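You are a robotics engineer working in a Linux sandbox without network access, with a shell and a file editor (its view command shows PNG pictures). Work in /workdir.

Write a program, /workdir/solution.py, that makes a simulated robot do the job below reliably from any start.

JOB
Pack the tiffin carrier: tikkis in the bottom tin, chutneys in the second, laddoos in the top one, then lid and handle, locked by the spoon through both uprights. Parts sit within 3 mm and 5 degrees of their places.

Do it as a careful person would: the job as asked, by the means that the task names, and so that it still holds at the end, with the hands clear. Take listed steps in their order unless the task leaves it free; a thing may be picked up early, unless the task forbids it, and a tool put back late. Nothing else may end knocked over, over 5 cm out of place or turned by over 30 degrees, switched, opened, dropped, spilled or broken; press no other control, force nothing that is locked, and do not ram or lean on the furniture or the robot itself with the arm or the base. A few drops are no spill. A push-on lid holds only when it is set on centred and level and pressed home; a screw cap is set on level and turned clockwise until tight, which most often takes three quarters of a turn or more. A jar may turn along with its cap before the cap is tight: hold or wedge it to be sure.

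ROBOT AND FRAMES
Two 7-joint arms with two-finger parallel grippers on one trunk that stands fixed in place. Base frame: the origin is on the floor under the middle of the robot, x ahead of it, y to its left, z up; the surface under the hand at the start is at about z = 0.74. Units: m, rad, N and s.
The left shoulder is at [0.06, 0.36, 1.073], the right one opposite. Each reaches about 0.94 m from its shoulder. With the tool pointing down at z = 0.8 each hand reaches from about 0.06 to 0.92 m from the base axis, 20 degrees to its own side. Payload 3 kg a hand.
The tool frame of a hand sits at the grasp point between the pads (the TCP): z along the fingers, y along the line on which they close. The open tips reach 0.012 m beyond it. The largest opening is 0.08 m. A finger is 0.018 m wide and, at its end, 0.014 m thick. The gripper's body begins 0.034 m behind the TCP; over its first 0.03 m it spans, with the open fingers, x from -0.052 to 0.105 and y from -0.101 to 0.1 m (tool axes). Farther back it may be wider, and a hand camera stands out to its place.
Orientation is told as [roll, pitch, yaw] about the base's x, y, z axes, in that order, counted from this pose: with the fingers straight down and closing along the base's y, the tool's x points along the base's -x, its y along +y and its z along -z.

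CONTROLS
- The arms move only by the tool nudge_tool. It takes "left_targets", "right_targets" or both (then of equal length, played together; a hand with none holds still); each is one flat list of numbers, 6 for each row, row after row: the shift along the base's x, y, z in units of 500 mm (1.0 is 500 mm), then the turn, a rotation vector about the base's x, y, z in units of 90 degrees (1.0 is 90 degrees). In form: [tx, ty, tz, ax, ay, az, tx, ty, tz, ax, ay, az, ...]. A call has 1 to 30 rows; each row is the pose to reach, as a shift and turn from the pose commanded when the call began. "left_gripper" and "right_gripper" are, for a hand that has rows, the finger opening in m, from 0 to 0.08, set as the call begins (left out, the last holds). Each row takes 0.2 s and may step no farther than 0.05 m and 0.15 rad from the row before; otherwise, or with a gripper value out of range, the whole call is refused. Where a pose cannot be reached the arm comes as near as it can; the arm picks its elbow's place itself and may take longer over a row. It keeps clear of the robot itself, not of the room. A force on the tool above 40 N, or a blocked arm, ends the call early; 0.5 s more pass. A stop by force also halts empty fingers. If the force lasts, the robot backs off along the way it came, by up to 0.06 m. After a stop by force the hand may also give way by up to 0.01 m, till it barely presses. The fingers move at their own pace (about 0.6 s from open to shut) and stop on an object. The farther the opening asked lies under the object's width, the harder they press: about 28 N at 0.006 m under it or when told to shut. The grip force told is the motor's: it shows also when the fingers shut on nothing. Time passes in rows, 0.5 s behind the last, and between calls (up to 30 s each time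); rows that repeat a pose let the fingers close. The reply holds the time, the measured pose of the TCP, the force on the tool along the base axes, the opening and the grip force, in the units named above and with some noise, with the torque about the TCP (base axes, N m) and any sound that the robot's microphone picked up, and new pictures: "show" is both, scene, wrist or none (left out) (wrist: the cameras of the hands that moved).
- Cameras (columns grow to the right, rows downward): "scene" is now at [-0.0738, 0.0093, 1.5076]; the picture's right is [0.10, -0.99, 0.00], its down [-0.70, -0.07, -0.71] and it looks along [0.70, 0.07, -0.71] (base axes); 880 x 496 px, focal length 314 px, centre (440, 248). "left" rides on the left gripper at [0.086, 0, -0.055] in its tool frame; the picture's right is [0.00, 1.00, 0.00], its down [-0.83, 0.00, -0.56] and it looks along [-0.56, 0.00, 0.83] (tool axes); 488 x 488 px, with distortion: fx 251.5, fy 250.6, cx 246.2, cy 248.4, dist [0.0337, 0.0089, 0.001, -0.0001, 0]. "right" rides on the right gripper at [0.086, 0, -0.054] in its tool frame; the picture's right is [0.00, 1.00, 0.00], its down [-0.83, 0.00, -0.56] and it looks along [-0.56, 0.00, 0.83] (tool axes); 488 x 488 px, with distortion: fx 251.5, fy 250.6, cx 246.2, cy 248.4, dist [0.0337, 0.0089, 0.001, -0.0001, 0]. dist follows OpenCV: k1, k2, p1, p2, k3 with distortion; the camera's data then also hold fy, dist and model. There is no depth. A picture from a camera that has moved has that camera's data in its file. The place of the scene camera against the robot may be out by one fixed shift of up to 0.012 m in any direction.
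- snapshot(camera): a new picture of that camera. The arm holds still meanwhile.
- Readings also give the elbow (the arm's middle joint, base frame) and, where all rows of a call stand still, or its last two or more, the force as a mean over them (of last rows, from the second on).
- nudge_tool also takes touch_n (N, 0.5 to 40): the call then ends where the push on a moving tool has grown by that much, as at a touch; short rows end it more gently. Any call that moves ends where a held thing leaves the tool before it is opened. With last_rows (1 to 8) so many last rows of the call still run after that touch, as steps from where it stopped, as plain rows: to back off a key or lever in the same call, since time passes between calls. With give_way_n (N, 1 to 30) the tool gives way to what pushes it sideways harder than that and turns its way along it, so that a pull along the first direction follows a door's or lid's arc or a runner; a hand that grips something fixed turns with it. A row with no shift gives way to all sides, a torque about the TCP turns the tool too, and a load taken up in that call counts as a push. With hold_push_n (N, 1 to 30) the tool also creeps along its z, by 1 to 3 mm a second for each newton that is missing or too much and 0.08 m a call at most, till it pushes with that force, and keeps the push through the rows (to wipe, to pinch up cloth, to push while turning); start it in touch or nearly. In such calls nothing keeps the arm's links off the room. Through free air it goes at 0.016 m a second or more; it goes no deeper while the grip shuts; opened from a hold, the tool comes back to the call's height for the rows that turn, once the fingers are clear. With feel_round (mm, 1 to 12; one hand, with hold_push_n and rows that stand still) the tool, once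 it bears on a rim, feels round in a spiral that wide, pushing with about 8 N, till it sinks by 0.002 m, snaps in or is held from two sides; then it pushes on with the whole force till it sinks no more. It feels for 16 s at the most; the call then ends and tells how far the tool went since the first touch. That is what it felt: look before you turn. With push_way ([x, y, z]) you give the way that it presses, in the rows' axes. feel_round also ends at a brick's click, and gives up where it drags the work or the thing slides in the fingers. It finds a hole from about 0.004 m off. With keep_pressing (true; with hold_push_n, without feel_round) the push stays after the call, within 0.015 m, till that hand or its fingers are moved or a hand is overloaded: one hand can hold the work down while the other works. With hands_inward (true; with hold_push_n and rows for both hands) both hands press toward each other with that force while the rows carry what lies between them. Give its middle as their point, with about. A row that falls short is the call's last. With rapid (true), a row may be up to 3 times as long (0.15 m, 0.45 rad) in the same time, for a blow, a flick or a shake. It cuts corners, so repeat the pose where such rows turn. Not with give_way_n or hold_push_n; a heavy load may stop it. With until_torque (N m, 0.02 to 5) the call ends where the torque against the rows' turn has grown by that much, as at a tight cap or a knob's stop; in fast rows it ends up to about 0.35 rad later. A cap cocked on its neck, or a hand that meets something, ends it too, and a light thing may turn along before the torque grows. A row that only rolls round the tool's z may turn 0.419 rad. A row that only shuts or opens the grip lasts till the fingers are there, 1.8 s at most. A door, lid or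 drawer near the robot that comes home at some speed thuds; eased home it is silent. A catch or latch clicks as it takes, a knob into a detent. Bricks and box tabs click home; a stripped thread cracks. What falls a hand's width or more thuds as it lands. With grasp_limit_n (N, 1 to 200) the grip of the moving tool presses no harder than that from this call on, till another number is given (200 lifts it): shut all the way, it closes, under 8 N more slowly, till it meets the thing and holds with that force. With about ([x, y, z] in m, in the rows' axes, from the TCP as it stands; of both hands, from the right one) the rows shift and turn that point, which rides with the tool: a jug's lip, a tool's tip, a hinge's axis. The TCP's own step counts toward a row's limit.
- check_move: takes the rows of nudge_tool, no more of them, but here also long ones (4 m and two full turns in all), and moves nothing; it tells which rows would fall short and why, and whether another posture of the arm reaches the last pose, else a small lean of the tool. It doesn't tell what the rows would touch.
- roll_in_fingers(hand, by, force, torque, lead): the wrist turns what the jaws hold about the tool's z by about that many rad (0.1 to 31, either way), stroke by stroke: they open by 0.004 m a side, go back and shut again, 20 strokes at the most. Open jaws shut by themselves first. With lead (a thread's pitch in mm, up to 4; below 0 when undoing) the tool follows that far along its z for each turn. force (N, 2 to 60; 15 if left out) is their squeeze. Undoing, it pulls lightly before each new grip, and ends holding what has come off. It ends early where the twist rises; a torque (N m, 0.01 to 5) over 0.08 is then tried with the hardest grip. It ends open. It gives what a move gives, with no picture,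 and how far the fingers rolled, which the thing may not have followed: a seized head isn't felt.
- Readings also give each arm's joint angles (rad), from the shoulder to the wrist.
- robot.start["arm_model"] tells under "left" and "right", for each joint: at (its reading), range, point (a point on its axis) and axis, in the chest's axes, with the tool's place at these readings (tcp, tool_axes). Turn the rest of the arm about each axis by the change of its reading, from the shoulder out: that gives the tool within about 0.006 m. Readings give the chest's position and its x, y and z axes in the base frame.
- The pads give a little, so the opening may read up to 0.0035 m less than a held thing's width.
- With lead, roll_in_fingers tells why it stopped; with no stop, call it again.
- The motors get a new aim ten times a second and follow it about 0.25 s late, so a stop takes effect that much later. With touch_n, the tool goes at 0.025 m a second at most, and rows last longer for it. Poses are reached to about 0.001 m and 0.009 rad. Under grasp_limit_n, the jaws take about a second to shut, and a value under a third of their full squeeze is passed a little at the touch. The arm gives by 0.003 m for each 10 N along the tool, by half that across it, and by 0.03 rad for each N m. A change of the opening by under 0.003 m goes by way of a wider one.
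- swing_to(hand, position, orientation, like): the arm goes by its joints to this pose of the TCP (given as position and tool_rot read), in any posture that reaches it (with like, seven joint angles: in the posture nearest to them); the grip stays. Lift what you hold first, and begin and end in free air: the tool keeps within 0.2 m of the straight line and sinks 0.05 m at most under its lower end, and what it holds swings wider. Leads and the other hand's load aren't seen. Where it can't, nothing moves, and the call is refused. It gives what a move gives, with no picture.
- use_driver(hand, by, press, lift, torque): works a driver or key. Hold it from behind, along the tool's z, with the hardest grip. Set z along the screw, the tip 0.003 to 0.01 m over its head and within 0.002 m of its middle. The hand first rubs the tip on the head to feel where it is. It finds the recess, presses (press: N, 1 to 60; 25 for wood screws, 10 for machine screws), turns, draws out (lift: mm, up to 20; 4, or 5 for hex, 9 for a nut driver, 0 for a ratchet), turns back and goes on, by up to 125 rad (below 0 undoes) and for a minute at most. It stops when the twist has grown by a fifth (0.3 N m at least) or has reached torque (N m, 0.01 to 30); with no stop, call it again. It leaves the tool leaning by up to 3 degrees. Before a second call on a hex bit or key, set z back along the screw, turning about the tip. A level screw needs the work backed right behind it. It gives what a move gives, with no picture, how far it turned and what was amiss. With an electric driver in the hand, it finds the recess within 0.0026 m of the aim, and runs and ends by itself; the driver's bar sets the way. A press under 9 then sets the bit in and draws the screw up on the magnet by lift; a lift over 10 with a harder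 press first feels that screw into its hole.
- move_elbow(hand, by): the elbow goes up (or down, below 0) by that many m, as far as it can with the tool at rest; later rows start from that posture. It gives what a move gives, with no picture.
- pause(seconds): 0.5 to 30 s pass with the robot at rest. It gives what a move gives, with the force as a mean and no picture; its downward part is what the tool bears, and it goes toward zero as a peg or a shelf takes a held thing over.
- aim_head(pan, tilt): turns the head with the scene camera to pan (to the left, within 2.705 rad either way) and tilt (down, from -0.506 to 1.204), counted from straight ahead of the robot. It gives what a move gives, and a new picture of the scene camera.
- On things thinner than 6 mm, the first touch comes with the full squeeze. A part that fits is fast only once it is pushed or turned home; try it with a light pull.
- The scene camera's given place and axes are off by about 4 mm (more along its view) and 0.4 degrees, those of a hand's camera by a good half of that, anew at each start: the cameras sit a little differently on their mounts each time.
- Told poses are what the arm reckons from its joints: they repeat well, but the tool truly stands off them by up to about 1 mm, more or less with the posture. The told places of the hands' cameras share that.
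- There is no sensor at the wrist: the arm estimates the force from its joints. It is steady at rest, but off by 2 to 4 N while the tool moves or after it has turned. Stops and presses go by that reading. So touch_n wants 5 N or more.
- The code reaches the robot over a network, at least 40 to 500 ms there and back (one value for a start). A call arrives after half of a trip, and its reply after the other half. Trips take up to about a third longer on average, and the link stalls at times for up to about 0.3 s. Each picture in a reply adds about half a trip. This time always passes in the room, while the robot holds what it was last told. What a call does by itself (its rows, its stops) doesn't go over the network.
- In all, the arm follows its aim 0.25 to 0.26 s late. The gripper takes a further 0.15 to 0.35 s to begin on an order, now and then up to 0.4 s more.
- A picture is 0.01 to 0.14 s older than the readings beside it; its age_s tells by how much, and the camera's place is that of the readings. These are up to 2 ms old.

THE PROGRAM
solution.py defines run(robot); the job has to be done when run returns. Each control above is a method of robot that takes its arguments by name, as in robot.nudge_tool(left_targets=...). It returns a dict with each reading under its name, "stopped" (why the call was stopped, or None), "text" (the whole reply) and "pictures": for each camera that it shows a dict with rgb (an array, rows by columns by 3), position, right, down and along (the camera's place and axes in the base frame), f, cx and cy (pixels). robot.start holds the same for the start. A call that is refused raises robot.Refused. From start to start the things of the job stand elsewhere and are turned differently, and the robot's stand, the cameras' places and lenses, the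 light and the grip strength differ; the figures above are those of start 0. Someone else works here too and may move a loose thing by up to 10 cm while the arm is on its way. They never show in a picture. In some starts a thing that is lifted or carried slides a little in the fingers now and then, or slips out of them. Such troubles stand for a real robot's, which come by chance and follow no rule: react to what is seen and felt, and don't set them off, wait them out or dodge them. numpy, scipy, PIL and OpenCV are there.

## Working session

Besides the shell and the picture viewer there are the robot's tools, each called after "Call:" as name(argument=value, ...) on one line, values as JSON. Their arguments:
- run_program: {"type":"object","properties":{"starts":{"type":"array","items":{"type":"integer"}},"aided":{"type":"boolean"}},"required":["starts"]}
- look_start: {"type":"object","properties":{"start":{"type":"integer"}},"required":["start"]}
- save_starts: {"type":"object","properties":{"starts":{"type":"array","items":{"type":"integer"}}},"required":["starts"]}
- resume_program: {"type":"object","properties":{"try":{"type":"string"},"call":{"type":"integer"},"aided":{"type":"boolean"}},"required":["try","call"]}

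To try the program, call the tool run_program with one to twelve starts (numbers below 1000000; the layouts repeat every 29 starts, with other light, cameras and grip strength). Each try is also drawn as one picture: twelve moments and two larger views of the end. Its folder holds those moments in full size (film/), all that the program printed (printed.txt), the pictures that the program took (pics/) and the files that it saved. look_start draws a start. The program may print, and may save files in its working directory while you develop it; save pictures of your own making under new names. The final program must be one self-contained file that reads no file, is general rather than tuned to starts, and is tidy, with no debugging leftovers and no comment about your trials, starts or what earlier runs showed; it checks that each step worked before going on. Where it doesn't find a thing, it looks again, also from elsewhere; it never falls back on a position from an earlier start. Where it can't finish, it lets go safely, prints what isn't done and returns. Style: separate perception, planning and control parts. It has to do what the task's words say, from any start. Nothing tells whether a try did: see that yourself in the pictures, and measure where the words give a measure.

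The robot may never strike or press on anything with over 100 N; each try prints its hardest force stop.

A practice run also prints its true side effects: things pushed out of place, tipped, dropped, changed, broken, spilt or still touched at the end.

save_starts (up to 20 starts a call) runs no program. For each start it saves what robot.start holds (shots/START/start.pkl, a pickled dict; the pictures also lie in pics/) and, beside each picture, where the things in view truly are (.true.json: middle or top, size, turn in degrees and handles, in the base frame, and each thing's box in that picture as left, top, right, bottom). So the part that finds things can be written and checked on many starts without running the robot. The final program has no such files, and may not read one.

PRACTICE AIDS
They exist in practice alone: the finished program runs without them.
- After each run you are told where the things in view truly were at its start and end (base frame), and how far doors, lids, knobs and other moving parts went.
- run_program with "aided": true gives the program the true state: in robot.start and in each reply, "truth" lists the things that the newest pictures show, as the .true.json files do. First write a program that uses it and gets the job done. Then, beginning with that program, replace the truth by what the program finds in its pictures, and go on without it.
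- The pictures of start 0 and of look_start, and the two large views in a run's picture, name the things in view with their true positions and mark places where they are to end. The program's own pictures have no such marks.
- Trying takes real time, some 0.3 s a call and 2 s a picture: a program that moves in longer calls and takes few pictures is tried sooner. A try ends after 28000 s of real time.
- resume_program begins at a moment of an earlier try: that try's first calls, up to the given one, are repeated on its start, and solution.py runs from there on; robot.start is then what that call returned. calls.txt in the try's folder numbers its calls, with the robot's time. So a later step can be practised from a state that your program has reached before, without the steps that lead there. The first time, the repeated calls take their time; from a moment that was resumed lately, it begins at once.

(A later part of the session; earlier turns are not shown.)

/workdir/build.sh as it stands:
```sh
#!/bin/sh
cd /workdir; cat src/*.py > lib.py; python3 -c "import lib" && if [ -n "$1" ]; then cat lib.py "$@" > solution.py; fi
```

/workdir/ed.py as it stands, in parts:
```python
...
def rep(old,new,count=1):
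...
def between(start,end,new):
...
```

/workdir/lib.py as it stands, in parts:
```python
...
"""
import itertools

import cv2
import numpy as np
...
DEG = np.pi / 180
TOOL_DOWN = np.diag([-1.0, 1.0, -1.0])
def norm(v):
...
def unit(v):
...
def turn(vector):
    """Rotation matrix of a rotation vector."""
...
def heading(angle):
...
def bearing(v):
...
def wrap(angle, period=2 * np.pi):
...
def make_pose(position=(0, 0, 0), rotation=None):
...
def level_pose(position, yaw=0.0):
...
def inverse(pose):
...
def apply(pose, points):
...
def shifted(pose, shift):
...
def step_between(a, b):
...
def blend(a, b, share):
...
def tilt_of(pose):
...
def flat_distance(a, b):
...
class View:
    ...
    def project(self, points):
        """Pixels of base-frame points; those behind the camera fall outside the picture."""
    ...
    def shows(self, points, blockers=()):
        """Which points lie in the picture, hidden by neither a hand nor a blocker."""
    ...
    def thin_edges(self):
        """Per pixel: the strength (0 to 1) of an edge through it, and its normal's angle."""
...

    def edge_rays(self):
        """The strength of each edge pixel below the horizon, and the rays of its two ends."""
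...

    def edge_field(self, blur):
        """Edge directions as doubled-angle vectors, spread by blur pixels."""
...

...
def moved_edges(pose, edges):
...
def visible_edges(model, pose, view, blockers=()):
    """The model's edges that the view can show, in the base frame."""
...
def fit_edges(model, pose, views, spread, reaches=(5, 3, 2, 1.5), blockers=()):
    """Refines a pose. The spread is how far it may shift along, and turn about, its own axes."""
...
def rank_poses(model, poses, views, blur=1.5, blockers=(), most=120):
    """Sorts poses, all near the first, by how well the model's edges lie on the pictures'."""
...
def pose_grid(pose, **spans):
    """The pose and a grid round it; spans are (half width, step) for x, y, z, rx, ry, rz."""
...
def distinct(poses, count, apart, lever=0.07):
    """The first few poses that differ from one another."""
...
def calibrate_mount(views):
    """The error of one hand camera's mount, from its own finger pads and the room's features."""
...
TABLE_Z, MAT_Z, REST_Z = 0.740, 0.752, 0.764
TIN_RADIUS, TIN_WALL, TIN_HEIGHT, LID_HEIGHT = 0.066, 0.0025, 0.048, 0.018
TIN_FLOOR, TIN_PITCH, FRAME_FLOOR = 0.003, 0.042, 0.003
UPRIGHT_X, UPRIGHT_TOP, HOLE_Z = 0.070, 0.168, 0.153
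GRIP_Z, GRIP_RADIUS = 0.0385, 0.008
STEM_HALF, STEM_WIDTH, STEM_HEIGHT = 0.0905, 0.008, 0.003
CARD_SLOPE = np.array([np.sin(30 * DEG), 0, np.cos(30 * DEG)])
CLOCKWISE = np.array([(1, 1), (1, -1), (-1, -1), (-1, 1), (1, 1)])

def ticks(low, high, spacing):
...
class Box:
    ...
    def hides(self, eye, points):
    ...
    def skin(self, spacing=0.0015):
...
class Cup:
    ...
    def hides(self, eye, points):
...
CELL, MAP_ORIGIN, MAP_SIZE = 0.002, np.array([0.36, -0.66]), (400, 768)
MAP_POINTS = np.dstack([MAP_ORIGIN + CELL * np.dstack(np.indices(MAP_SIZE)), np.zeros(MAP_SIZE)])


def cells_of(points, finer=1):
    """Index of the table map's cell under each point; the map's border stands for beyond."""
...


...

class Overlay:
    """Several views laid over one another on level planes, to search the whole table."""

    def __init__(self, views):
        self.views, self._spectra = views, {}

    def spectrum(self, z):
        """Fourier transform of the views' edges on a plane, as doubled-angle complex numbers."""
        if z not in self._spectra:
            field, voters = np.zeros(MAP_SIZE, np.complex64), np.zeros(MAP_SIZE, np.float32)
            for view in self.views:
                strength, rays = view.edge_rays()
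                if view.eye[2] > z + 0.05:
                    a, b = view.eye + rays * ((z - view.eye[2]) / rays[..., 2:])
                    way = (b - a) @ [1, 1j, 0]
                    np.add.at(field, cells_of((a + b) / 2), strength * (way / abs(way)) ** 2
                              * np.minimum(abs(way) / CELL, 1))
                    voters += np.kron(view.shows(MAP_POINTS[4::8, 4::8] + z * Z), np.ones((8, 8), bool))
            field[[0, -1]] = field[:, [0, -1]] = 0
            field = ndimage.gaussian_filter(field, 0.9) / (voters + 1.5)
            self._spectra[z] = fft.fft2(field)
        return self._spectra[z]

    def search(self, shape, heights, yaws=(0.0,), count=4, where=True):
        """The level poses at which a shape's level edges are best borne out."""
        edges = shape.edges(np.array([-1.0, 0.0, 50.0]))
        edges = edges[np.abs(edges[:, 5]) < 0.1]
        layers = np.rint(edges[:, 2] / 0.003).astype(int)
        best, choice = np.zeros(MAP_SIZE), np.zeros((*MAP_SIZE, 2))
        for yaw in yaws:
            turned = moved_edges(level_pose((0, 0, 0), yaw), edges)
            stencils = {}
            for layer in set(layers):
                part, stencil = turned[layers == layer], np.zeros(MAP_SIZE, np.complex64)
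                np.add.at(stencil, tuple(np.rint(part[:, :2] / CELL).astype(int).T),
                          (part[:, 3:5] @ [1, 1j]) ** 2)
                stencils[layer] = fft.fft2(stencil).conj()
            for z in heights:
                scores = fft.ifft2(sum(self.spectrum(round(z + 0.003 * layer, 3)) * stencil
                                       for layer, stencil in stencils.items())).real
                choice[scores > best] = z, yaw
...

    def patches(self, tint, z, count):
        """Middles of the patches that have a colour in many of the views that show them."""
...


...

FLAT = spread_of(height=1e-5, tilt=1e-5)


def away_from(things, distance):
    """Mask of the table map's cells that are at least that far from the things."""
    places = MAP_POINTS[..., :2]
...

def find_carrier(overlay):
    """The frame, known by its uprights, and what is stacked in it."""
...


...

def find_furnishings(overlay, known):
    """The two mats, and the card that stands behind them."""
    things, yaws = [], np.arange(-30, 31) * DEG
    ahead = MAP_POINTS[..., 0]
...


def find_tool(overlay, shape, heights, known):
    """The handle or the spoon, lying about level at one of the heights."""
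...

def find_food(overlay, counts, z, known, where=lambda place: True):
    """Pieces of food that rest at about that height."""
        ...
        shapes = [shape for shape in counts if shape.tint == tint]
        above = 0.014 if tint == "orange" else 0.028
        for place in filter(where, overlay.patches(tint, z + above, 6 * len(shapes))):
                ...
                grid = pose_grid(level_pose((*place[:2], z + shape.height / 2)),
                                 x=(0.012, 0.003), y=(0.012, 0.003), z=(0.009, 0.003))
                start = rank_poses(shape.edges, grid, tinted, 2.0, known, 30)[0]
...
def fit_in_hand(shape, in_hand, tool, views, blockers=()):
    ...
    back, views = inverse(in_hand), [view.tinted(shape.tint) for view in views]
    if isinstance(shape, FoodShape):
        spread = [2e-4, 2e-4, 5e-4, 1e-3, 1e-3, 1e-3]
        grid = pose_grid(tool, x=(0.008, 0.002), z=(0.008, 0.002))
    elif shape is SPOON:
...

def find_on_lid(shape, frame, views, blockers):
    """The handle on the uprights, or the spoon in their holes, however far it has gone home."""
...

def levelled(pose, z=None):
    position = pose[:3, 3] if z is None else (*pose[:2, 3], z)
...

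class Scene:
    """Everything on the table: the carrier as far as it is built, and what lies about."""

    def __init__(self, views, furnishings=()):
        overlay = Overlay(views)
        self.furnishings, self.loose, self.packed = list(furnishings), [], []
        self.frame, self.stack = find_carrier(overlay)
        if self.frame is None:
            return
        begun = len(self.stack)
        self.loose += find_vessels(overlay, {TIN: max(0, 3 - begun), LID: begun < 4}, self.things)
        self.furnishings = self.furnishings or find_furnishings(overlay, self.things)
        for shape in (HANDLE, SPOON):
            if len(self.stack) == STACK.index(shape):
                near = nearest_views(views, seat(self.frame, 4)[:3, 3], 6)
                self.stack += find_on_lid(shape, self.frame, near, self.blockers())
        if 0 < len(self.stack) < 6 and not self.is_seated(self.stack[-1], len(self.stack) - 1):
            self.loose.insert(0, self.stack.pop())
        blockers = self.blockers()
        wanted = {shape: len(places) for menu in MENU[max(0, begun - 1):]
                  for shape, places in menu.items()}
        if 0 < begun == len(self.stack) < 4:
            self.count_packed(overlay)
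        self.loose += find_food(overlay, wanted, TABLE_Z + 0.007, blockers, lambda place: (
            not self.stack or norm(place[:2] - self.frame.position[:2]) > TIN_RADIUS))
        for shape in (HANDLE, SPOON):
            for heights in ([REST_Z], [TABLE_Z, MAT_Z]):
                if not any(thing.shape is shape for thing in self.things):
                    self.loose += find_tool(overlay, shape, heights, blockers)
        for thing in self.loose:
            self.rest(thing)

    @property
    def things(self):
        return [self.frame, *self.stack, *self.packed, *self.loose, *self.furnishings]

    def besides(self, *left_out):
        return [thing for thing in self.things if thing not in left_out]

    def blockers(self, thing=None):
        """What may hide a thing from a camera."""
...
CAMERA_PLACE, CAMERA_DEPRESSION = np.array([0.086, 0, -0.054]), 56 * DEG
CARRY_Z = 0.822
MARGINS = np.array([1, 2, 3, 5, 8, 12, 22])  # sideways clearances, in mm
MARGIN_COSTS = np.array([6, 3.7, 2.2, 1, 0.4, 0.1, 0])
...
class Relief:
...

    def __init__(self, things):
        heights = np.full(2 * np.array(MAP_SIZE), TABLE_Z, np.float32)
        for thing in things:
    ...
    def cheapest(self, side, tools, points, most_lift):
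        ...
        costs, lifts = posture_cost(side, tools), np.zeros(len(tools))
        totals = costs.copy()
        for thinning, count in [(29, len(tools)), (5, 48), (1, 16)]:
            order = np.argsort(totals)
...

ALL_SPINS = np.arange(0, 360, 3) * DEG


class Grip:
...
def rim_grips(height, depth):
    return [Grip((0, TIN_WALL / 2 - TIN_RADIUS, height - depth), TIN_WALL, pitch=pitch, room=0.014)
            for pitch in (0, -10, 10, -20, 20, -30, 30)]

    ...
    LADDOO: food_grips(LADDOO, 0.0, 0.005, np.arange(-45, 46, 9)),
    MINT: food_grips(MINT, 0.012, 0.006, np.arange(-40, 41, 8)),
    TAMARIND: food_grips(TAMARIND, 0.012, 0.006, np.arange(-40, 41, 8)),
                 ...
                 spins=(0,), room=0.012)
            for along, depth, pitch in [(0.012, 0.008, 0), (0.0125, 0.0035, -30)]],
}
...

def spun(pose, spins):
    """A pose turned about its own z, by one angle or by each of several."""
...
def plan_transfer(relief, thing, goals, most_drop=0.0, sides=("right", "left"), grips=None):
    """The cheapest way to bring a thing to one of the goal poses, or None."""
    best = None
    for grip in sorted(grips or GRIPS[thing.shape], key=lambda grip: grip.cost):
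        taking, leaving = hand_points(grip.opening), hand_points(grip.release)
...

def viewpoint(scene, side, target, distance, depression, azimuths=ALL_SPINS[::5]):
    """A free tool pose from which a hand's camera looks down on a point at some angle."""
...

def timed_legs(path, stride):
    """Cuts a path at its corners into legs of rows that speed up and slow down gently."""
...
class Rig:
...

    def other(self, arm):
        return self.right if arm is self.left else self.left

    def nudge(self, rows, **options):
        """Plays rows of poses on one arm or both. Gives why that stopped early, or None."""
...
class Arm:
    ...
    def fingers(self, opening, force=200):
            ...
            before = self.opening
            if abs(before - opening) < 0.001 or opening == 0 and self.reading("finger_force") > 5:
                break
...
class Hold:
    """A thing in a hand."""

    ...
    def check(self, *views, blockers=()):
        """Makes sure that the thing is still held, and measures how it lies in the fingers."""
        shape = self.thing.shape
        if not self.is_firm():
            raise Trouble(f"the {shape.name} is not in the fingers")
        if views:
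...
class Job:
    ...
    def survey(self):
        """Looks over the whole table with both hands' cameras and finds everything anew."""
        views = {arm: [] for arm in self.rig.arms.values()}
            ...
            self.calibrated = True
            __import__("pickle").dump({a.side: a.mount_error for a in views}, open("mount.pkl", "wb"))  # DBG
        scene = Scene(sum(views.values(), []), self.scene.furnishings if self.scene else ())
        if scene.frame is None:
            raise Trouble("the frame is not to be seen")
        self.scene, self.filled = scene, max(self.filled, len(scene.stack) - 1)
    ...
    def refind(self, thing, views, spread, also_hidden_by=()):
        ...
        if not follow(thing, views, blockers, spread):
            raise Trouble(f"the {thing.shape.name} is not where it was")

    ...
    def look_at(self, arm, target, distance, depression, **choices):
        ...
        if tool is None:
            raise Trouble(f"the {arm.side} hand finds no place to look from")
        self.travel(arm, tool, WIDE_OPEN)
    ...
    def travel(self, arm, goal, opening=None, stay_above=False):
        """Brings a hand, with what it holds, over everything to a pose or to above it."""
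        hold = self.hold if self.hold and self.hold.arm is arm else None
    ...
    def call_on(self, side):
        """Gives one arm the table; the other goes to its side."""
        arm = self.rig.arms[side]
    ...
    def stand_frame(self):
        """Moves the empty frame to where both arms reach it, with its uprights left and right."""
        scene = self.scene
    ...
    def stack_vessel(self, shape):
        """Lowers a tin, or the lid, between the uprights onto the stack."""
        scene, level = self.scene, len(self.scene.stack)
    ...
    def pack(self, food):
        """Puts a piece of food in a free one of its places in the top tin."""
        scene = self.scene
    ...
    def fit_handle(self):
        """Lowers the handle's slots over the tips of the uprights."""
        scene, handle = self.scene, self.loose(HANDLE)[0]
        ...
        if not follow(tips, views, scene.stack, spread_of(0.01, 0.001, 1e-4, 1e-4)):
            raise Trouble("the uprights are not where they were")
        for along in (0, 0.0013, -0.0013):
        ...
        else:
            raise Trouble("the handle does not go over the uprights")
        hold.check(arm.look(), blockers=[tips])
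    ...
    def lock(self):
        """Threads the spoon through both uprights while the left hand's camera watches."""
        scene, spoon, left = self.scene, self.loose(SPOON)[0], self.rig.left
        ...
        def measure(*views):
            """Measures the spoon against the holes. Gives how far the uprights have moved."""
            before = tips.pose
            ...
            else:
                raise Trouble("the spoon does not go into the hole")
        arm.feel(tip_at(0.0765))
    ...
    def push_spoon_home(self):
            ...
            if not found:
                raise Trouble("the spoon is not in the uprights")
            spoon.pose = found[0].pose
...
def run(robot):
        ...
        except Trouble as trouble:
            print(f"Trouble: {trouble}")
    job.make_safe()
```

View /workdir/v/a.png

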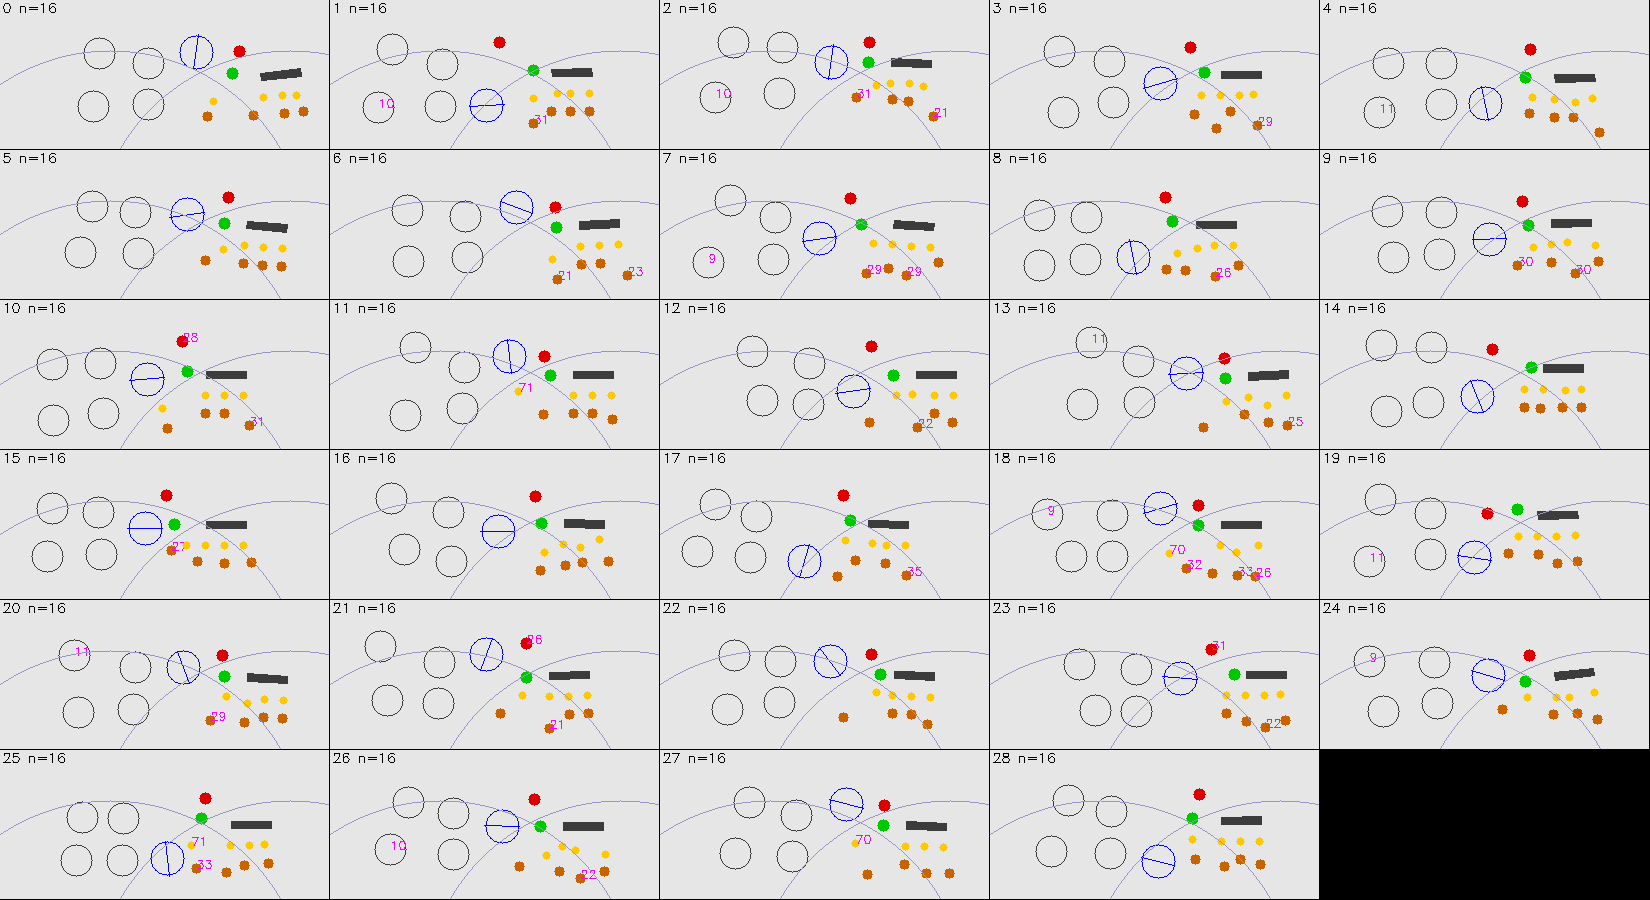

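```bash
cd /workdir; cp -r src src_old1; cat > src/70_job.py <<'E'

# ============================================================================
# Control: looking, taking and putting down
# ============================================================================

# Per stop: x, the left hand's y, the right hand's y, z, and how many degrees the hands turn in.
SURVEY = [(0.56, 0.17, -0.32, 1.10, 0), (0.56, 0.40, -0.10, 1.10, 0), (0.56, 0.60, 0.12, 1.10, 0),
          (0.68, 0.50, 0.0, 1.02, 0), (0.68, 0.25, -0.22, 1.02, 0)]
SIDE_SURVEY = [(0.77, 0.28, -0.13, 1.02, 70), (0.77, 0.55, -0.35, 1.02, 70),
               (0.55, 0.55, -0.40, 1.00, 40), (0.55, 0.30, -0.12, 1.00, 40)]
RESTS = {"left": make_pose((0.50, 0.60, 1.08), TOOL_DOWN),
         "right": make_pose((0.50, -0.52, 1.08), TOOL_DOWN)}
WIDE_OPEN = 0.08


class Hold:
    """A thing in a hand."""

    def __init__(self, arm, thing, plan):
        self.arm, self.thing, self.plan = arm, thing, plan
        self.origin, self.in_hand = thing.pose, inverse(arm.aim) @ thing.pose
        self.way_back = []  # tool poses to pass before the thing is free to be lifted

    def points(self):
        return np.vstack([hand_points(self.plan.grip.width),
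                          apply(self.in_hand, self.thing.shape.skin[::7])])

    def tool_for(self, pose, above=0.0):
        return shifted(pose @ inverse(self.in_hand), above * Z)

    def is_firm(self):
        width = self.plan.grip.width
        return 0.7 * width - 0.0008 < self.arm.opening < width + 0.006

    def check(self, *views, blockers=()):
        """Makes sure that the thing is still held, and measures how it lies in the fingers."""
        shape = self.thing.shape
        require(self.is_firm(), f"the {shape.name} is not in the fingers")
        if views:
            tool = self.arm.pose if shape is SPOON else views[0].tool
            in_hand = fit_in_hand(shape, self.in_hand, tool, views, blockers)
            require(in_hand is not None, f"the {shape.name} lies amiss in the fingers")
            self.in_hand, self.thing.pose = in_hand, tool @ in_hand

    def look(self, blockers=()):
        """Checks the hold in a picture of the hand's own camera, which misses most of a spoon."""
        view = self.arm.look()
        self.check(*[] if self.thing.shape is SPOON else [view], blockers=blockers)
        return view


class Worker:
    """The robot at the table: what it knows of the scene, and its basic skills."""

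    def __init__(self, robot):
        self.rig, self.scene, self.hold = Rig(robot), Scene(), None
        self.shunned = []  # tool poses at which something went wrong

    def relief(self, *left_out):
        return Relief(self.scene.besides(*left_out), self.shunned)

    def survey(self, stops):
        """Looks over the whole table with both hands' cameras and finds everything anew."""
        views = {arm: [] for arm in self.rig.arms.values()}
        for x, left_y, right_y, z, inward in stops:
            self.rig.go_both({arm: make_pose((x, y, z), turn(yaw * DEG * Z) @ TOOL_DOWN)
                              for arm, y, yaw in zip(views, (left_y, right_y), (-inward, inward))})
            for arm in views:
                views[arm].append(arm.look())
        for arm in views:
            if not arm.mount_error.any():
                arm.mount_error = calibrate_mount(views[arm])
        __import__("pickle").dump({a.side: a.mount_error for a in views}, open("mount.pkl", "wb"))  # DBG
        require(self.scene.find_all(sum(views.values(), [])), "the frame is not to be seen")
        print("scene", [(t.shape.name, t.position.round(3).tolist(), round(tilt_of(t.pose) / DEG)) for t in self.scene.things])  # DBG

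    def refind(self, thing, views, spread):
        held = [self.hold.thing] if self.hold else []
        require(follow(thing, views, self.scene.blockers(thing) + held, spread),
                f"the {thing.shape.name} is not where it was")

    def look_at(self, arm, target, distance, depression, **choices):
        tool = viewpoint(self.relief(), arm.side, target, distance, depression * DEG, **choices)
        require(tool is not None, f"the {arm.side} hand finds no place to look from")
        self.travel(arm, tool, WIDE_OPEN)
        return arm.look(with_readings=bool(self.hold))

    def travel(self, arm, goal, opening=None, stay_above=False):
        """Brings a hand, with what it holds, over everything to a pose or to above it."""
        hold = self.hold if self.hold and self.hold.arm is arm else None
        points = hold.points() if hold else hand_points(max(arm.opening, opening or 0))
        path = self.relief(hold and hold.thing).route(arm.side, arm.aim, goal, points)
        arm.go(*path[:-1] if stay_above else path, opening=opening)

    def retire(self, arm):
        if arm.miss(RESTS[arm.side]) > 0.02:
            self.travel(arm, RESTS[arm.side], WIDE_OPEN)

    def call_on(self, side):
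        """Gives one arm the table; the other goes to its side."""
        self.retire(self.rig.right if side == "left" else self.rig.left)
        return self.rig.arms[side]

    def grip(self, thing, plan):
        """Shuts the fingers on a thing, after a last look at it."""
        name = thing.shape.name
        require(plan, f"no hand can bring the {name} to its place")
        arm, grip = self.call_on(plan.side), plan.grip
        print("take", thing.shape.name, plan.side, "cost", round(plan.cost, 1), "lean", round(tilt_of(grip.tool @ make_pose((0, 0, 0), TOOL_DOWN)) / DEG), "raised", round(plan.raised * 1e3, 1), "drop", round(plan.drop * 1e3, 1))  # DBG
        thing.pose = spun(thing.pose, plan.spin)
        self.travel(arm, shifted(thing.pose @ grip.tool, 0.075 * Z), max(0.05, grip.opening))
        self.refind(thing, [arm.look()], LYING if thing.shape.tint else STANDING)
        tool = shifted(thing.pose @ grip.tool, plan.raised * Z)
        arm.go(shifted(tool, 0.04 * Z), opening=grip.opening)
        require(arm.feel(tool) < 0.003, f"the fingers met something on their way to the {name}")
        self.hold = Hold(arm, thing, plan)
        arm.fingers(0, grip.force)
        print("width", arm.opening, arm.reading("finger_force"))  # DBG
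        self.hold.check()
        return self.hold

    def take(self, thing, plan):
        """Grips a thing and lifts it a little."""
        hold = self.grip(thing, plan)
        hold.arm.go(shifted(hold.arm.aim, 0.03 * Z), stride=0.02)
        hold.look()
        return hold

    def let_go(self, *way_out):
        """Opens the fingers just enough and draws the hand back, straight up if no way is given."""
        hold, arm = self.hold, self.hold.arm
        if hold.is_firm():
            hold.thing.pose = arm.pose @ hold.in_hand
        self.hold = None
        arm.fingers(min(max(hold.plan.grip.release, arm.opening + 0.004, 0.011), WIDE_OPEN))
        arm.go(*way_out or [shifted(arm.aim, 0.075 * Z)], stride=0.025)

    def move(self, thing, goals, **choices):
        """Carries a thing to one of some poses in the open."""
        plan = plan_transfer(self.relief(thing), thing, goals, **choices)
        hold = self.take(thing, plan)
        goal = shifted(spun(goals[plan.goal], plan.goal_spin), plan.drop * Z)
        self.travel(hold.arm, hold.tool_for(goal, 0.04))
        hold.look()
        require(hold.arm.feel(hold.tool_for(goal, 0.02), hold.tool_for(goal, -0.0005)) < 0.007,
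                f"something lies where the {thing.shape.name} was to go")
        self.let_go()

    def slide(self, thing, goal):
        """Draws a thing a few mm along what it stands on. Tells whether a hand could get at it."""
        plan = plan_transfer(self.relief(thing), thing, [thing.pose])
        if plan:
            hold = self.grip(thing, plan)
            print("slide", thing.shape.name, ((goal[:3, 3] - thing.position) * 1e3).round(1))  # DBG
            hold.arm.feel(shifted(hold.arm.aim, (goal[:3, 3] - thing.position) * (1, 1, 0)))
            self.let_go()
        return bool(plan)

    def put_back(self):
        """Returns what is held to where it was taken from, and lets go of it in any case."""
        if hold := self.hold:
            try:
                self.rig.call("pause", seconds=1.0)
                if hold.is_firm() and hold.way_back:
                    require(hold.arm.feel(*hold.way_back) < 0.005, "the way back is blocked")
                if hold.is_firm() and hold.arm.miss(hold.tool_for(hold.origin)) > 0.006:
                    self.travel(hold.arm, hold.tool_for(hold.origin, 0.03))
                    hold.arm.feel(hold.tool_for(hold.origin))
            finally:
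                self.let_go()

    def make_safe(self):
        """Empties the hands and brings them to their sides, as far as that can be done."""
        arms = sorted(self.rig.arms.values(), key=lambda arm: -arm.aim[2, 3])
        for step in [self.put_back] + [partial(self.retire, arm) for arm in 2 * arms]:
            try:
                step()
            except Trouble as trouble:
                print(f"Trouble while making safe: {trouble}")


# ============================================================================
# The job
# ============================================================================

MOST_SETBACKS = 7  # in a row, without any progress between them
MOST_CORRECTIONS = 5  # of the food's places, per tin


class Job(Worker):
    """Packs the carrier step by step, and goes on from whatever state a setback has left."""

    def __init__(self, robot):
        super().__init__(robot)
        self.filled, self.corrections = 0, 0

    def loose(self, shape):
        things = self.scene.loose_ones(shape)
        require(things, f"a {shape.name} is not to be seen")
        return things

    # ---- checking the carrier

    def inspect(self):
        """Measures the frame, its topmost part and the food in that, from three sides."""
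        scene, frame = self.scene, Thing(FRAME, self.scene.frame.pose)
        nearer = min(self.rig.arms.values(), key=lambda arm: flat_distance(arm.aim, frame.pose))
        arm, target = self.call_on(nearer.side), seat(frame, max(1, len(scene.stack)))[:3, 3]
        sides = np.arange(25, 56, 10) * DEG * (1 if arm.pose[1, 0] < 0 else -1)
        middle = frame.position + 0.1 * Z
        views = [self.look_at(arm, target, 0.22, 80),
                 self.look_at(arm, middle, 0.26, 48, azimuths=sides),
                 self.look_at(arm, middle, 0.26, 48, azimuths=-sides)]
        require(follow(frame, views, scene.blockers(scene.frame), STANDING_FLAT),
                "the frame is not where it was")
        scene.move_carrier(levelled(frame.pose, TABLE_Z))
        part = scene.arrived()
        if part and part.shape is SPOON:
            found = find_on_stack(scene, views)
            require(found, "the spoon is not in the uprights")
            part.pose = found[0].pose
        elif part or scene.stack:
            self.refind(part or scene.stack[-1], views, spread_of())
        if not part and self.filled < len(scene.stack) <= len(MENU):
            scene.count_packed(Overlay(views))

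    def refind_carrier(self, view):
        """Measures the carrier's top again in one view; the rest of it goes along."""
        scene = self.scene
        top = [scene.frame, *scene.stack][-1]
        before = top.pose
        self.refind(top, [view], STANDING_FLAT)
        shift, top.pose = top.position - before[:3, 3], before
        require(norm(shift) < 0.006, "the carrier has moved")
        scene.move_carrier(shifted(scene.frame.pose, shift * (1, 1, 0)))

    # ---- the frame, the tins and the lid

    def stand_frame(self):
        """Moves the empty frame to where both arms reach it, with its uprights left and right."""
        scene = self.scene
        goal, in_the_way = frame_stand(scene)
        for food in in_the_way:
            self.park(food, Thing(FRAME, goal))
        if goal is not None:
            self.move(scene.frame, [goal])
            scene.frame.pose = goal
        self.inspect()

    def stack_vessel(self, shape):
        """Lowers a tin, or the lid, between the uprights onto the stack."""
        scene, level = self.scene, len(self.scene.stack)
        plans = {thing: plan_transfer(self.relief(thing), thing, [seat(scene.frame, level)],
                                      sides=("left", "right")) for thing in self.loose(shape)}
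        vessel = scene.arrived() or min(plans, key=lambda thing: (
            plans[thing].cost - 1000 * max(0, thing.position[2] - MAT_Z - 0.003)
            if plans[thing] else np.inf))
        hold = self.take(vessel, plans[vessel])
        arm = hold.arm

        def over_seat(height, toward_middle=0.001):
            goal = spun(seat(scene.frame, level), hold.plan.goal_spin)
            off = [scene.frame, *scene.stack][-1].position[:2] - goal[:2, 3]
            goal[:2, 3] += unit(off) * max(0, norm(off) - toward_middle)
            return hold.tool_for(goal, height)

        clear = UPRIGHT_TOP - level * TIN_PITCH + 0.015
        self.travel(arm, over_seat(clear) @ make_pose(hold.in_hand[:3, 3] * (0, 1.7, 0)))
        self.refind_carrier(hold.look())
        arm.go(over_seat(clear))
        require(arm.feel(over_seat(0.011)) < 0.002, f"the {shape.name} caught on its way down")
        for toward_middle in (0.001, 0.0):
            hold.look()
            arm.go(over_seat(0.009, toward_middle))
            if arm.feel(over_seat(-0.001, toward_middle)) < 0.0035:
                self.let_go(shifted(arm.aim, 0.10 * Z))
                return vessel
            arm.go(over_seat(0.011))
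        raise Trouble(f"the {shape.name} does not go home")

    def centre_vessel(self):
        """Draws the top tin, or the lid, to the frame's middle if it sits off it."""
        scene = self.scene
        for _ in range(2):
            if (flat_distance(scene.stack[-1].pose, scene.frame.pose) > 0.002
                    and self.slide(scene.stack[-1], scene.frame.pose)):
                self.inspect()

    # ---- the food

    def park(self, food, *keep_free):
        """Stands a piece of food upright in a free place."""
        self.move(food, parking_places(self.scene, food, keep_free), most_drop=0.004)
        self.scene.lay_flat(food)
        arm = min(self.rig.arms.values(), key=lambda arm: flat_distance(arm.aim, food.pose))
        views = [arm.look(), self.look_at(arm, food.position, 0.2, 45)]
        found = find_food(Overlay(views), {food.shape: 1}, MAT_Z, self.scene.blockers(food),
                          lambda place: norm((place - food.position)[:2]) < 0.03)
        require(found, f"the {food.shape.name} is not where it was put")
        food.pose = found[0].pose
        self.scene.rest(food)

    def plan_packing(self, food):
        """The free places for a piece of food, in the top tin's own axes, and a way there."""
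        places = food_places(self.scene, food)
        goals = [self.scene.tin_floor() @ place for place in places]
        return places, plan_transfer(self.relief(food), food, goals, most_drop=0.02)

    def pack(self, food):
        """Puts a piece of food in a free one of its places in the top tin."""
        scene = self.scene
        places, plan = self.plan_packing(food)
        require(places, f"there is no room for the {food.shape.name} in the tin")
        if not plan or plan.cost > 16:
            self.park(food)
            places, plan = self.plan_packing(food)
        hold = self.take(food, plan)
        arm, place = hold.arm, spun(places[plan.goal], plan.goal_spin)

        def way_in():
            goal = scene.tin_floor() @ place
            tool = hold.tool_for(goal)
            tool[2, 3] = max(tool[2, 3], (goal @ plan.grip.tool)[2, 3] + plan.raised + plan.drop)
            gate = self.relief(food).gate(arm.side, tool, hand_points(plan.grip.release))
            return gate, shifted(tool, 0.03 * Z), shifted(tool, 0.0005 * Z)

        self.travel(arm, shifted(way_in()[0], 0.04 * Z), stay_above=True)
        above = arm.pose
        self.refind_carrier(hold.look())
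        gate, over, tool = way_in()
        arm.go(gate, stride=0.025)
        require(arm.feel(over, tool) < 0.008, f"the {food.shape.name} met something in the tin")
        self.let_go(over, gate, make_pose((*gate[:2, 3], above[2, 3]), gate[:3, :3]))
        food.pose = scene.tin_floor() @ place
        if food in scene.loose:
            scene.loose.remove(food)
            scene.packed.append(food)
        view = arm.look()
        self.refind_carrier(view)
        self.refind(food, [view], LYING)

    def correct_food(self, tolerance):
        """Moves one piece that lies off its place in the tin. Tells whether it did."""
        for food in self.scene.packed * (self.corrections < MOST_CORRECTIONS):
            floor = self.scene.tin_floor()
            goal = min((floor @ place for place in food_places(self.scene, food)),
                       key=partial(flat_distance, food.pose), default=food.pose)
            off, leaning = flat_distance(goal, food.pose), tilt_of(food.pose) > DEG
            if off > tolerance or leaning:
                self.corrections += 1
                if off < 0.008 and not leaning and self.slide(food, goal):
                    return True
                if self.plan_packing(food)[1]:
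                    self.pack(food)
                    return True
        return False

    def fill_tin(self):
        """Packs the top tin until a close look finds all its food in place."""
        scene = self.scene
        while True:
            if self.correct_food(0.0027):
                self.inspect()
            elif not scene.lacking():
                break
            else:
                while scene.lacking() and not self.correct_food(0.005):
                    self.pack(min(self.loose(scene.lacking()[0]), key=packing_order))
                self.inspect()
        self.filled, self.corrections = self.filled + 1, 0

    # ---- the handle and the spoon

    def plan_for_tool(self, tool, goal, **choices):
        """Plans to move the handle or the spoon, after laying it on the rests if that is needed."""
        if plan := plan_transfer(self.relief(tool), tool, [goal], **choices):
            return plan
        self.move(tool, [place_on_rests(self.scene, tool.shape)], grips=RELAYING_GRIPS[tool.shape])
        arm = self.call_on("right")
        views = [self.look_at(arm, tool.position, 0.2, depression, azimuths=AHEAD)
                 for depression in (70, 40)]
        self.refind(tool, views, [0.006, 0.006, 0.003, 0.002, 0.05, 0.05])
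        return plan_transfer(self.relief(tool), tool, [goal], **choices)

    def fit_handle(self, shape):
        """Lowers the handle's slots over the tips of the uprights."""
        scene, handle = self.scene, self.loose(shape)[0]
        hold = self.take(handle, self.plan_for_tool(handle, seat(scene.frame, len(scene.stack))))
        arm, tips = hold.arm, Thing(FRAME_TOP, scene.frame.pose)

        def over_tips(along, across, height):
            pose = tips.pose @ make_pose((along, across, UPRIGHT_TOP + height))
            return hold.tool_for(spun(pose, hold.plan.goal_spin))

        self.travel(arm, over_tips(0, 0.032, 0.012))
        views = []
        for across in (0.032, -0.032):
            arm.go(over_tips(0, across, 0.012), stride=0.02)
            views.append(hold.look())
            views[-1].blockers = [Thing(HANDLE, handle.pose)]
        require(follow(tips, views, scene.stack, spread_of(0.01, 0.001, 1e-4, 1e-4)),
                "the uprights are not where they were")
        home = SEAT_HEIGHTS[len(scene.stack)] - UPRIGHT_TOP
        for along in (0, 0.0013, -0.0013):
            arm.go(over_tips(along, 0, 0.006), stride=0.02)
            if arm.feel(over_tips(along, 0, home), touch=7, stride=0.0025) < 0.004:
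                self.let_go()
                return handle
            arm.go(over_tips(along, 0, 0.006), stride=0.02)
            hold.look()
        raise Trouble("the handle does not go over the uprights")

    def thread_spoon(self, shape):
        """Threads the spoon through both uprights while the left hand's camera watches."""
        scene, spoon, left = self.scene, self.loose(shape)[0], self.rig.left
        tips, begun = Thing(FRAME_TOP, scene.frame.pose), bool(scene.arrived())
        nearly_home = seat(scene.frame, len(scene.stack)) @ make_pose(-0.03 * X)
        if begun:
            plan = plan_transfer(self.relief(spoon), spoon, [nearly_home], sides=("right",))
            hold = self.grip(spoon, plan)
        else:
            hold = self.take(spoon, self.plan_for_tool(spoon, nearly_home, sides=("right",)))
        arm = hold.arm

        def tip_at(along):
            return hold.tool_for(tips.pose @ make_pose((along - STEM_HALF) * X),
                                 HOLE_Z - STEM_HEIGHT / 2)

        def measure(*views):
            """Measures the spoon against the holes. Gives how far the uprights have moved."""
            before = apply(tips.pose, HOLE_Z * Z)
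            across, yaw = (0.01, 0.02) if len(views) > 1 else (2e-5, 1e-4)
            require(follow(tips, views, scene.stack, [0.01, across, 0.003, 1e-4, 1e-3, yaw]),
                    "the uprights are not where they were")
            hold.check(*views, blockers=[tips, *scene.stack])
            print("tip", (apply(inverse(tips.pose) @ spoon.pose, (STEM_HALF, 0, 0.0015 - HOLE_Z)) * 1e3).round(1), arm.reading("force"))  # DBG
            return norm(apply(tips.pose, HOLE_Z * Z) - before)

        def watch(distance, depression, aside, last):
            """A view from the left hand, clear of the right one on its way to a last pose."""
            way = [apply(blend(arm.aim, last, share), HAND_BODY) for share in np.linspace(0, 1, 5)]
            return self.look_at(left, apply(tips.pose, (-0.035, 0, HOLE_Z)), distance, depression,
                                azimuths=bearing(-tips.pose[:3, 1]) - np.array(aside) * DEG,
                                keep_from=np.vstack(way))

        if begun:
            hold.way_back = [arm.aim]
            arm.feel(tip_at(min(scene.tip_of(spoon), UPRIGHT_X - 0.012)))
        else:
            self.travel(arm, tip_at(-UPRIGHT_X - 0.025))
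            hold.way_back = [arm.aim]
        spoon.pose = arm.aim @ hold.in_hand
        measure(watch(0.24, 50, (25, 35, 45), arm.aim),
                watch(0.21, 17, (10, 20, 30), tip_at(UPRIGHT_X + 0.006)))
        for upright in (-UPRIGHT_X, UPRIGHT_X)[begun:]:
            for _ in range(4):
                arm.feel(tip_at(upright - 0.012), tip_at(upright - 0.006))
                measure(left.look(with_readings=True))
                arm.go(tip_at(upright - 0.005))
                short = arm.feel(tip_at(upright + 0.003))
                if measure(left.look(with_readings=True)) < 0.0015 and short < 0.0015:
                    break
            else:
                raise Trouble("the spoon does not go into the hole")
        arm.feel(tip_at(UPRIGHT_X + 0.006))
        self.let_go(shifted(arm.aim, 0.03 * Z))
        self.retire(left)
        return spoon

    def centre_spoon(self, spoon):
        """Pushes on an end of the spoon until its stem is centred in the frame."""
        scene, beyond = self.scene, {"right": 0.0, "left": 0.0}
        for pushes in range(5):
            lacking = STEM_HALF - scene.tip_of(spoon)
            if abs(lacking) < (0.0012 if pushes < 3 else 0.002):
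                return
            side, yaw, bowl = ("right", 0, BOWL_LENGTH) if lacking > 0 else ("left", np.pi, 0)
            beyond[side] += min(abs(lacking), 0.002) * (pushes > 0)
            along = beyond[side] - STEM_HALF - bowl - FINGER_WIDTH / 2
            end = spun(seat(scene.frame, 5), yaw) @ make_pose((along, 0, 0.006), TOOL_DOWN)
            start = end @ make_pose((abs(lacking) + beyond[side] + 0.008) * X)
            arm = self.call_on(side)
            self.travel(arm, start, 0.0)
            arm.feel(end)
            arm.go(start)
            self.inspect()
        raise Trouble("the spoon does not come to its place")

    # ---- the whole

    def add_part(self):
        """Brings the next part to the carrier, unless it is there already, and checks its seat."""
        scene = self.scene
        shape, part = STACK[len(scene.stack)], scene.arrived()
        if not (part and scene.is_seated(part)):
            if not part and scene.stack and scene.stack[-1].shape in (TIN, LID):
                self.centre_vessel()
            steps = {HANDLE: self.fit_handle, SPOON: self.thread_spoon}
            part = steps.get(shape, self.stack_vessel)(shape)
            self.inspect()
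            require(scene.is_seated(part), f"the {shape.name} is not seated")
        if shape is SPOON:
            self.centre_spoon(part)
        scene.loose.remove(part)
        scene.stack.append(part)
        scene.packed = []

    def carry_on(self, thorough):
        """Looks over the table and does what is left to do."""
        scene = self.scene
        self.survey(SURVEY + SIDE_SURVEY * thorough)
        if scene.stack or scene.arrived():
            self.inspect()
        else:
            self.stand_frame()
        while len(scene.stack) < len(STACK):
            if self.filled < len(scene.stack) <= len(MENU):
                self.fill_tin()
            self.add_part()

    def not_done(self):
        """The names of the things that are not yet in their places."""
        food = [shape for menu in MENU[self.filled:] for shape in menu for _ in menu[shape]]
        if self.filled < len(self.scene.stack) <= len(MENU):
            for piece in self.scene.packed:
                food.remove(piece.shape)
        return [shape.name for shape in food + STACK[len(self.scene.stack):]]

    def work(self):
        """Carries on after each setback for as long as that brings the job forward."""
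        setbacks, least_left = 0, len(self.not_done())
        while self.not_done() and setbacks < MOST_SETBACKS:
            try:
                self.carry_on(thorough=setbacks > 1)
            except (Trouble, ArithmeticError, LookupError, ValueError) as trouble:
                if not isinstance(trouble, Trouble): raise  # DBG
                print(f"Trouble: {trouble}")
                self.shunned += [arm.pose for arm in self.rig.arms.values()]
                if self.hold:
                    self.shunned.append(self.hold.tool_for(self.hold.origin))
                setbacks = 1 if len(self.not_done()) < least_left else setbacks + 1
                least_left = min(least_left, len(self.not_done()))
            finally:
                self.make_safe()


def run(robot):
    np.set_printoptions(suppress=True, linewidth=200)  # DBG
    job = Job(robot)
    globals().get("_prepare", id)(job)  # DBG
    job.work()
    left = job.not_done()
    print(f"Not done; not in place: {', '.join(left)}" if left else "The carrier is packed and locked.")
E
python3 - <<'E'
from ed import *
rep("import itertools\n","import itertools\nfrom functools import partial\n")
rep('''def timed_legs(''','''def require(condition, trouble):
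    if not condition:
        raise Trouble(trouble)


def timed_legs(''')
rep('''    def other(self, arm):
        return self.right if arm is self.left else self.left

''','')
rep("STEM_HALF, STEM_WIDTH, STEM_HEIGHT = 0.0905, 0.008, 0.003\n","STEM_HALF, STEM_WIDTH, STEM_HEIGHT = 0.0905, 0.008, 0.003\nBOWL_LENGTH, BOWL_DEPTH = 0.046, 0.0055\n")
# ---- overlay
between("class Overlay:","    def patches(",'''class Overlay:
    """Several views laid over one another on level planes, to search the whole table."""

    def __init__(self, views, explained=()):
        """The edges of the explained things are left out of the search."""
        self.views, self._spectra = views, {}
        self.edges = [view.edge_rays([visible_edges(thing.shape.edges, thing.pose, view)
                                      for thing in explained]) for view in views]

    def spectrum(self, z):
        """Fourier transform of the views' edges on a plane, as doubled-angle complex numbers."""
        if z not in self._spectra:
            field, voters = np.zeros(MAP_SIZE, np.complex64), np.zeros(MAP_SIZE, np.float32)
            for view, (strength, rays) in zip(self.views, self.edges):
                if view.eye[2] > z + 0.05:
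                    a, b = view.eye + rays * ((z - view.eye[2]) / rays[..., 2:])
                    way = (b - a) @ [1, 1j, 0]
                    np.add.at(field, cells_of((a + b) / 2), strength * (way / abs(way)) ** 2
                              * np.minimum(abs(way) / CELL, 1))
                    shown = view.shows(MAP_POINTS[4::8, 4::8] + z * Z)
                    voters += np.kron(shown, np.ones((8, 8), bool))
            field[[0, -1]] = field[:, [0, -1]] = 0
            field = ndimage.gaussian_filter(field, 0.9) / (voters + 1.5)
            self._spectra[z] = fft.fft2(field)
        return self._spectra[z]

    def search(self, shape, heights, turns=UPRIGHT, count=4, where=True):
        """Poses, of the given heights and turns, at which a shape's edges are best borne out."""
        best, choice = np.zeros(MAP_SIZE), np.zeros((*MAP_SIZE, 2), int)
        for which, rotation in enumerate(turns):
            edges = moved_edges(make_pose(rotation=rotation), shape.edges((50 * Z - X) @ rotation))
            edges = edges[np.abs(edges[:, 5]) < 0.5]
            layers, stencils = np.rint(edges[:, 2] / 0.003).astype(int), {}
            for layer in set(layers):
                part, stencil = edges[layers == layer], np.zeros(MAP_SIZE, np.complex64)
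                np.add.at(stencil, tuple(np.rint(part[:, :2] / CELL).astype(int).T),
                          (part[:, 3:5] @ [1, 1j]) ** 2)
                stencils[layer] = fft.fft2(stencil).conj()
            for k, z in enumerate(heights):
                scores = fft.ifft2(sum(self.spectrum(round(z + 0.003 * layer, 3)) * stencil
                                       for layer, stencil in stencils.items())).real
                choice[scores > best] = k, which
                best = np.maximum(best, scores)
        return [make_pose((*place, heights[choice[cell][0]]), turns[choice[cell][1]])
                for cell, place, _ in peaks(best * where, count, 0.06)]

''')
rep('''def cells_of(points''','''UPRIGHT = [np.eye(3)]
TUMBLED = UPRIGHT + [turn(tilt * DEG * heading(way)) for tilt in (11, 22, 33, 44)
                     for way in ticks(0, 2 * np.pi, 12 / tilt)[1:]]


def cells_of(points''')
rep('np.zeros(MAP_SIZE)])\n\n\nUPRIGHT','np.zeros(MAP_SIZE)])\nUPRIGHT')
between("    def edge_rays(self):","    def edge_field(",'''    def edge_rays(self, left_out=()):
        """The strength of each edge pixel below the horizon, and the rays of its two ends."""
        strength, angle = self.thin_edges()
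        known = np.zeros(strength.shape, np.uint8)
        for edges in left_out:
            known[tuple(np.rint(self.project(edges[:, :3])).astype(int).T[::-1])] = 1
        marked = (strength > 0) & (cv2.dilate(known, np.ones((5, 5))) == 0)
        pixels = np.argwhere(marked)[:, ::-1]
        along = 0.5 * heading(angle[marked] + np.pi / 2)[:, :2]
        rays = np.array([self.rays(pixels - along), self.rays(pixels + along)])
        below = rays[0, :, 2] < -0.2
        return strength[marked][below], rays[:, below]

''')
rep("FLAT = spread_of(height=1e-5, tilt=1e-5)\n",'''FLAT = spread_of(height=1e-5, tilt=1e-5)
STANDING = spread_of(height=0.0005, tilt=0.01, yaw=0.05)
STANDING_FLAT = spread_of(height=0.0004, tilt=0.002, yaw=0.05)
LYING = spread_of(height=0.0002, tilt=0.001, yaw=0.001)
''')
between("def find_carrier(overlay):","def find_furnishings(",'''def find_frame(overlay, stack, last):
    """The frame's pose, known by its uprights and by the vessels that are stacked in it."""
    vessels = list(zip([part.shape for part in stack if part.shape in (TIN, LID)], SEAT_HEIGHTS))
    shape, height = [(FRAME, 0.0), *vessels][-1]
    found = []
    for pose in overlay.search(shape, [TABLE_Z + height], count=3) + ([last.pose] if last else []):
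        views = nearest_views(overlay.views, pose[:3, 3], 8)
        start = level_pose((*pose[:2, 3], TABLE_Z), 90 * DEG)
        hidden = [Thing(vessel, shifted(start, z * Z)) for vessel, z in vessels]
        start = rank_poses(UPRIGHTS, pose_grid(start, rz=(90 * DEG, 1.5 * DEG)), views)[0]
        frame = best_fit(FRAME, [start], views, FLAT, hidden)
        posts = fit_edges(UPRIGHTS, frame.pose, views, FLAT, (2,), hidden)
        if posts.support > 0.3:
            found.append((posts.support * frame.support, frame.pose))
    print("frames", [(round(s, 2), p[:2, 3].round(3).tolist()) for s, p in found])  # DBG
    return max(found, key=lambda entry: entry[0], default=(0, None))[1]


def find_vessels(overlay, counts, known, heights, turns=UPRIGHT, where=True):
    """The tins and the lid that stand about at one of the heights."""
    found = []
    for shape in filter(counts.get, counts):
        for pose in overlay.search(shape, heights, turns, 2 + counts[shape], where):
            fit = fit_vessel(shape, pose, nearest_views(overlay.views, pose[:3, 3], 6), known)
            if (min(heights) - 0.004 < fit.pose[2, 3] < max(heights) + 0.008
                    and all(norm(thing.position - fit.pose[:3, 3]) > 0.012
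                            for thing in known if thing.shape is not FRAME)):
                found.append((shape, fit))
    return pick_apart(found, counts, 0.1, 0.4)


''')
rep("things, yaws = [], np.arange(-30, 31) * DEG","things, yaws = [], [turn(yaw * DEG * Z) for yaw in range(-30, 31)]")
between("def find_tool(","def find_food(",'''def find_tool(overlay, shape, known):
    """The handle or the spoon: on the rests, or else fallen, the handle even on its side."""
    ways = [([REST_Z], 0), ([TABLE_Z, MAT_Z, MAT_Z + 0.006], 0)]
    ways += [([TABLE_Z + 0.015, MAT_Z + 0.015, REST_Z + 0.015], 100)] * (shape is HANDLE)
    for heights, roll in ways:
        turns = [turn(yaw * DEG * Z) @ turn(roll * DEG * X)
                 for yaw in np.arange(0, 360 if shape is SPOON or roll else 180, 1.5)]
        spread = [0.01, 0.01, 0.005, 0.002 if shape is SPOON else 0.1, 0.05, 0.2]
        fits = [best_fit(shape, [pose], nearest_views(overlay.views, pose[:3, 3], 6), spread, known)
                for pose in overlay.search(shape, heights, turns, 6)]
        if found := pick_apart([(shape, fit) for fit in fits], {shape: 1}, 0, 0.6):
            return found
    return []


''')
rep('''        spread = [2e-4, 2e-4, 5e-4, 1e-3, 1e-3, 1e-3]
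        grid = pose_grid(tool, x=(0.008, 0.002), z=(0.008, 0.002))''','''        spread = [2e-5, 2e-4, 5e-4, 1e-3, 1e-3, 1e-3]
        grid = [shifted(tool, -sag * Z) for sag in [0, *ticks(-0.004, 0.012, 0.001)]]''')
rep("    if isinstance(shape, FoodShape):\n        spread","    if shape.tint:\n        spread")
between("def find_on_lid(","def levelled(",'''def find_on_stack(scene, views):
    """The next part of the stack if it lies on the carrier, however far it has gone home."""
    level, blockers = len(scene.stack), [scene.frame, *scene.stack]
    shape, home = STACK[level], seat(scene.frame, level)
    if shape is SPOON:
        hole = make_pose(-UPRIGHT_X * X)
        slants = pose_grid(home @ hole @ make_pose(rotation=turn(-5 * DEG * Y)),
                           ry=(6 * DEG, DEG), rz=(4 * DEG, DEG)) @ inverse(hole)
        depths = pose_grid(make_pose(-0.04 * X), x=(0.06, 0.002))
        grid = np.vstack([[home], *(slant @ depths for slant in slants)])
    else:
        grid = pose_grid(shifted(home, 0.01 * Z), z=(0.012, 0.002),
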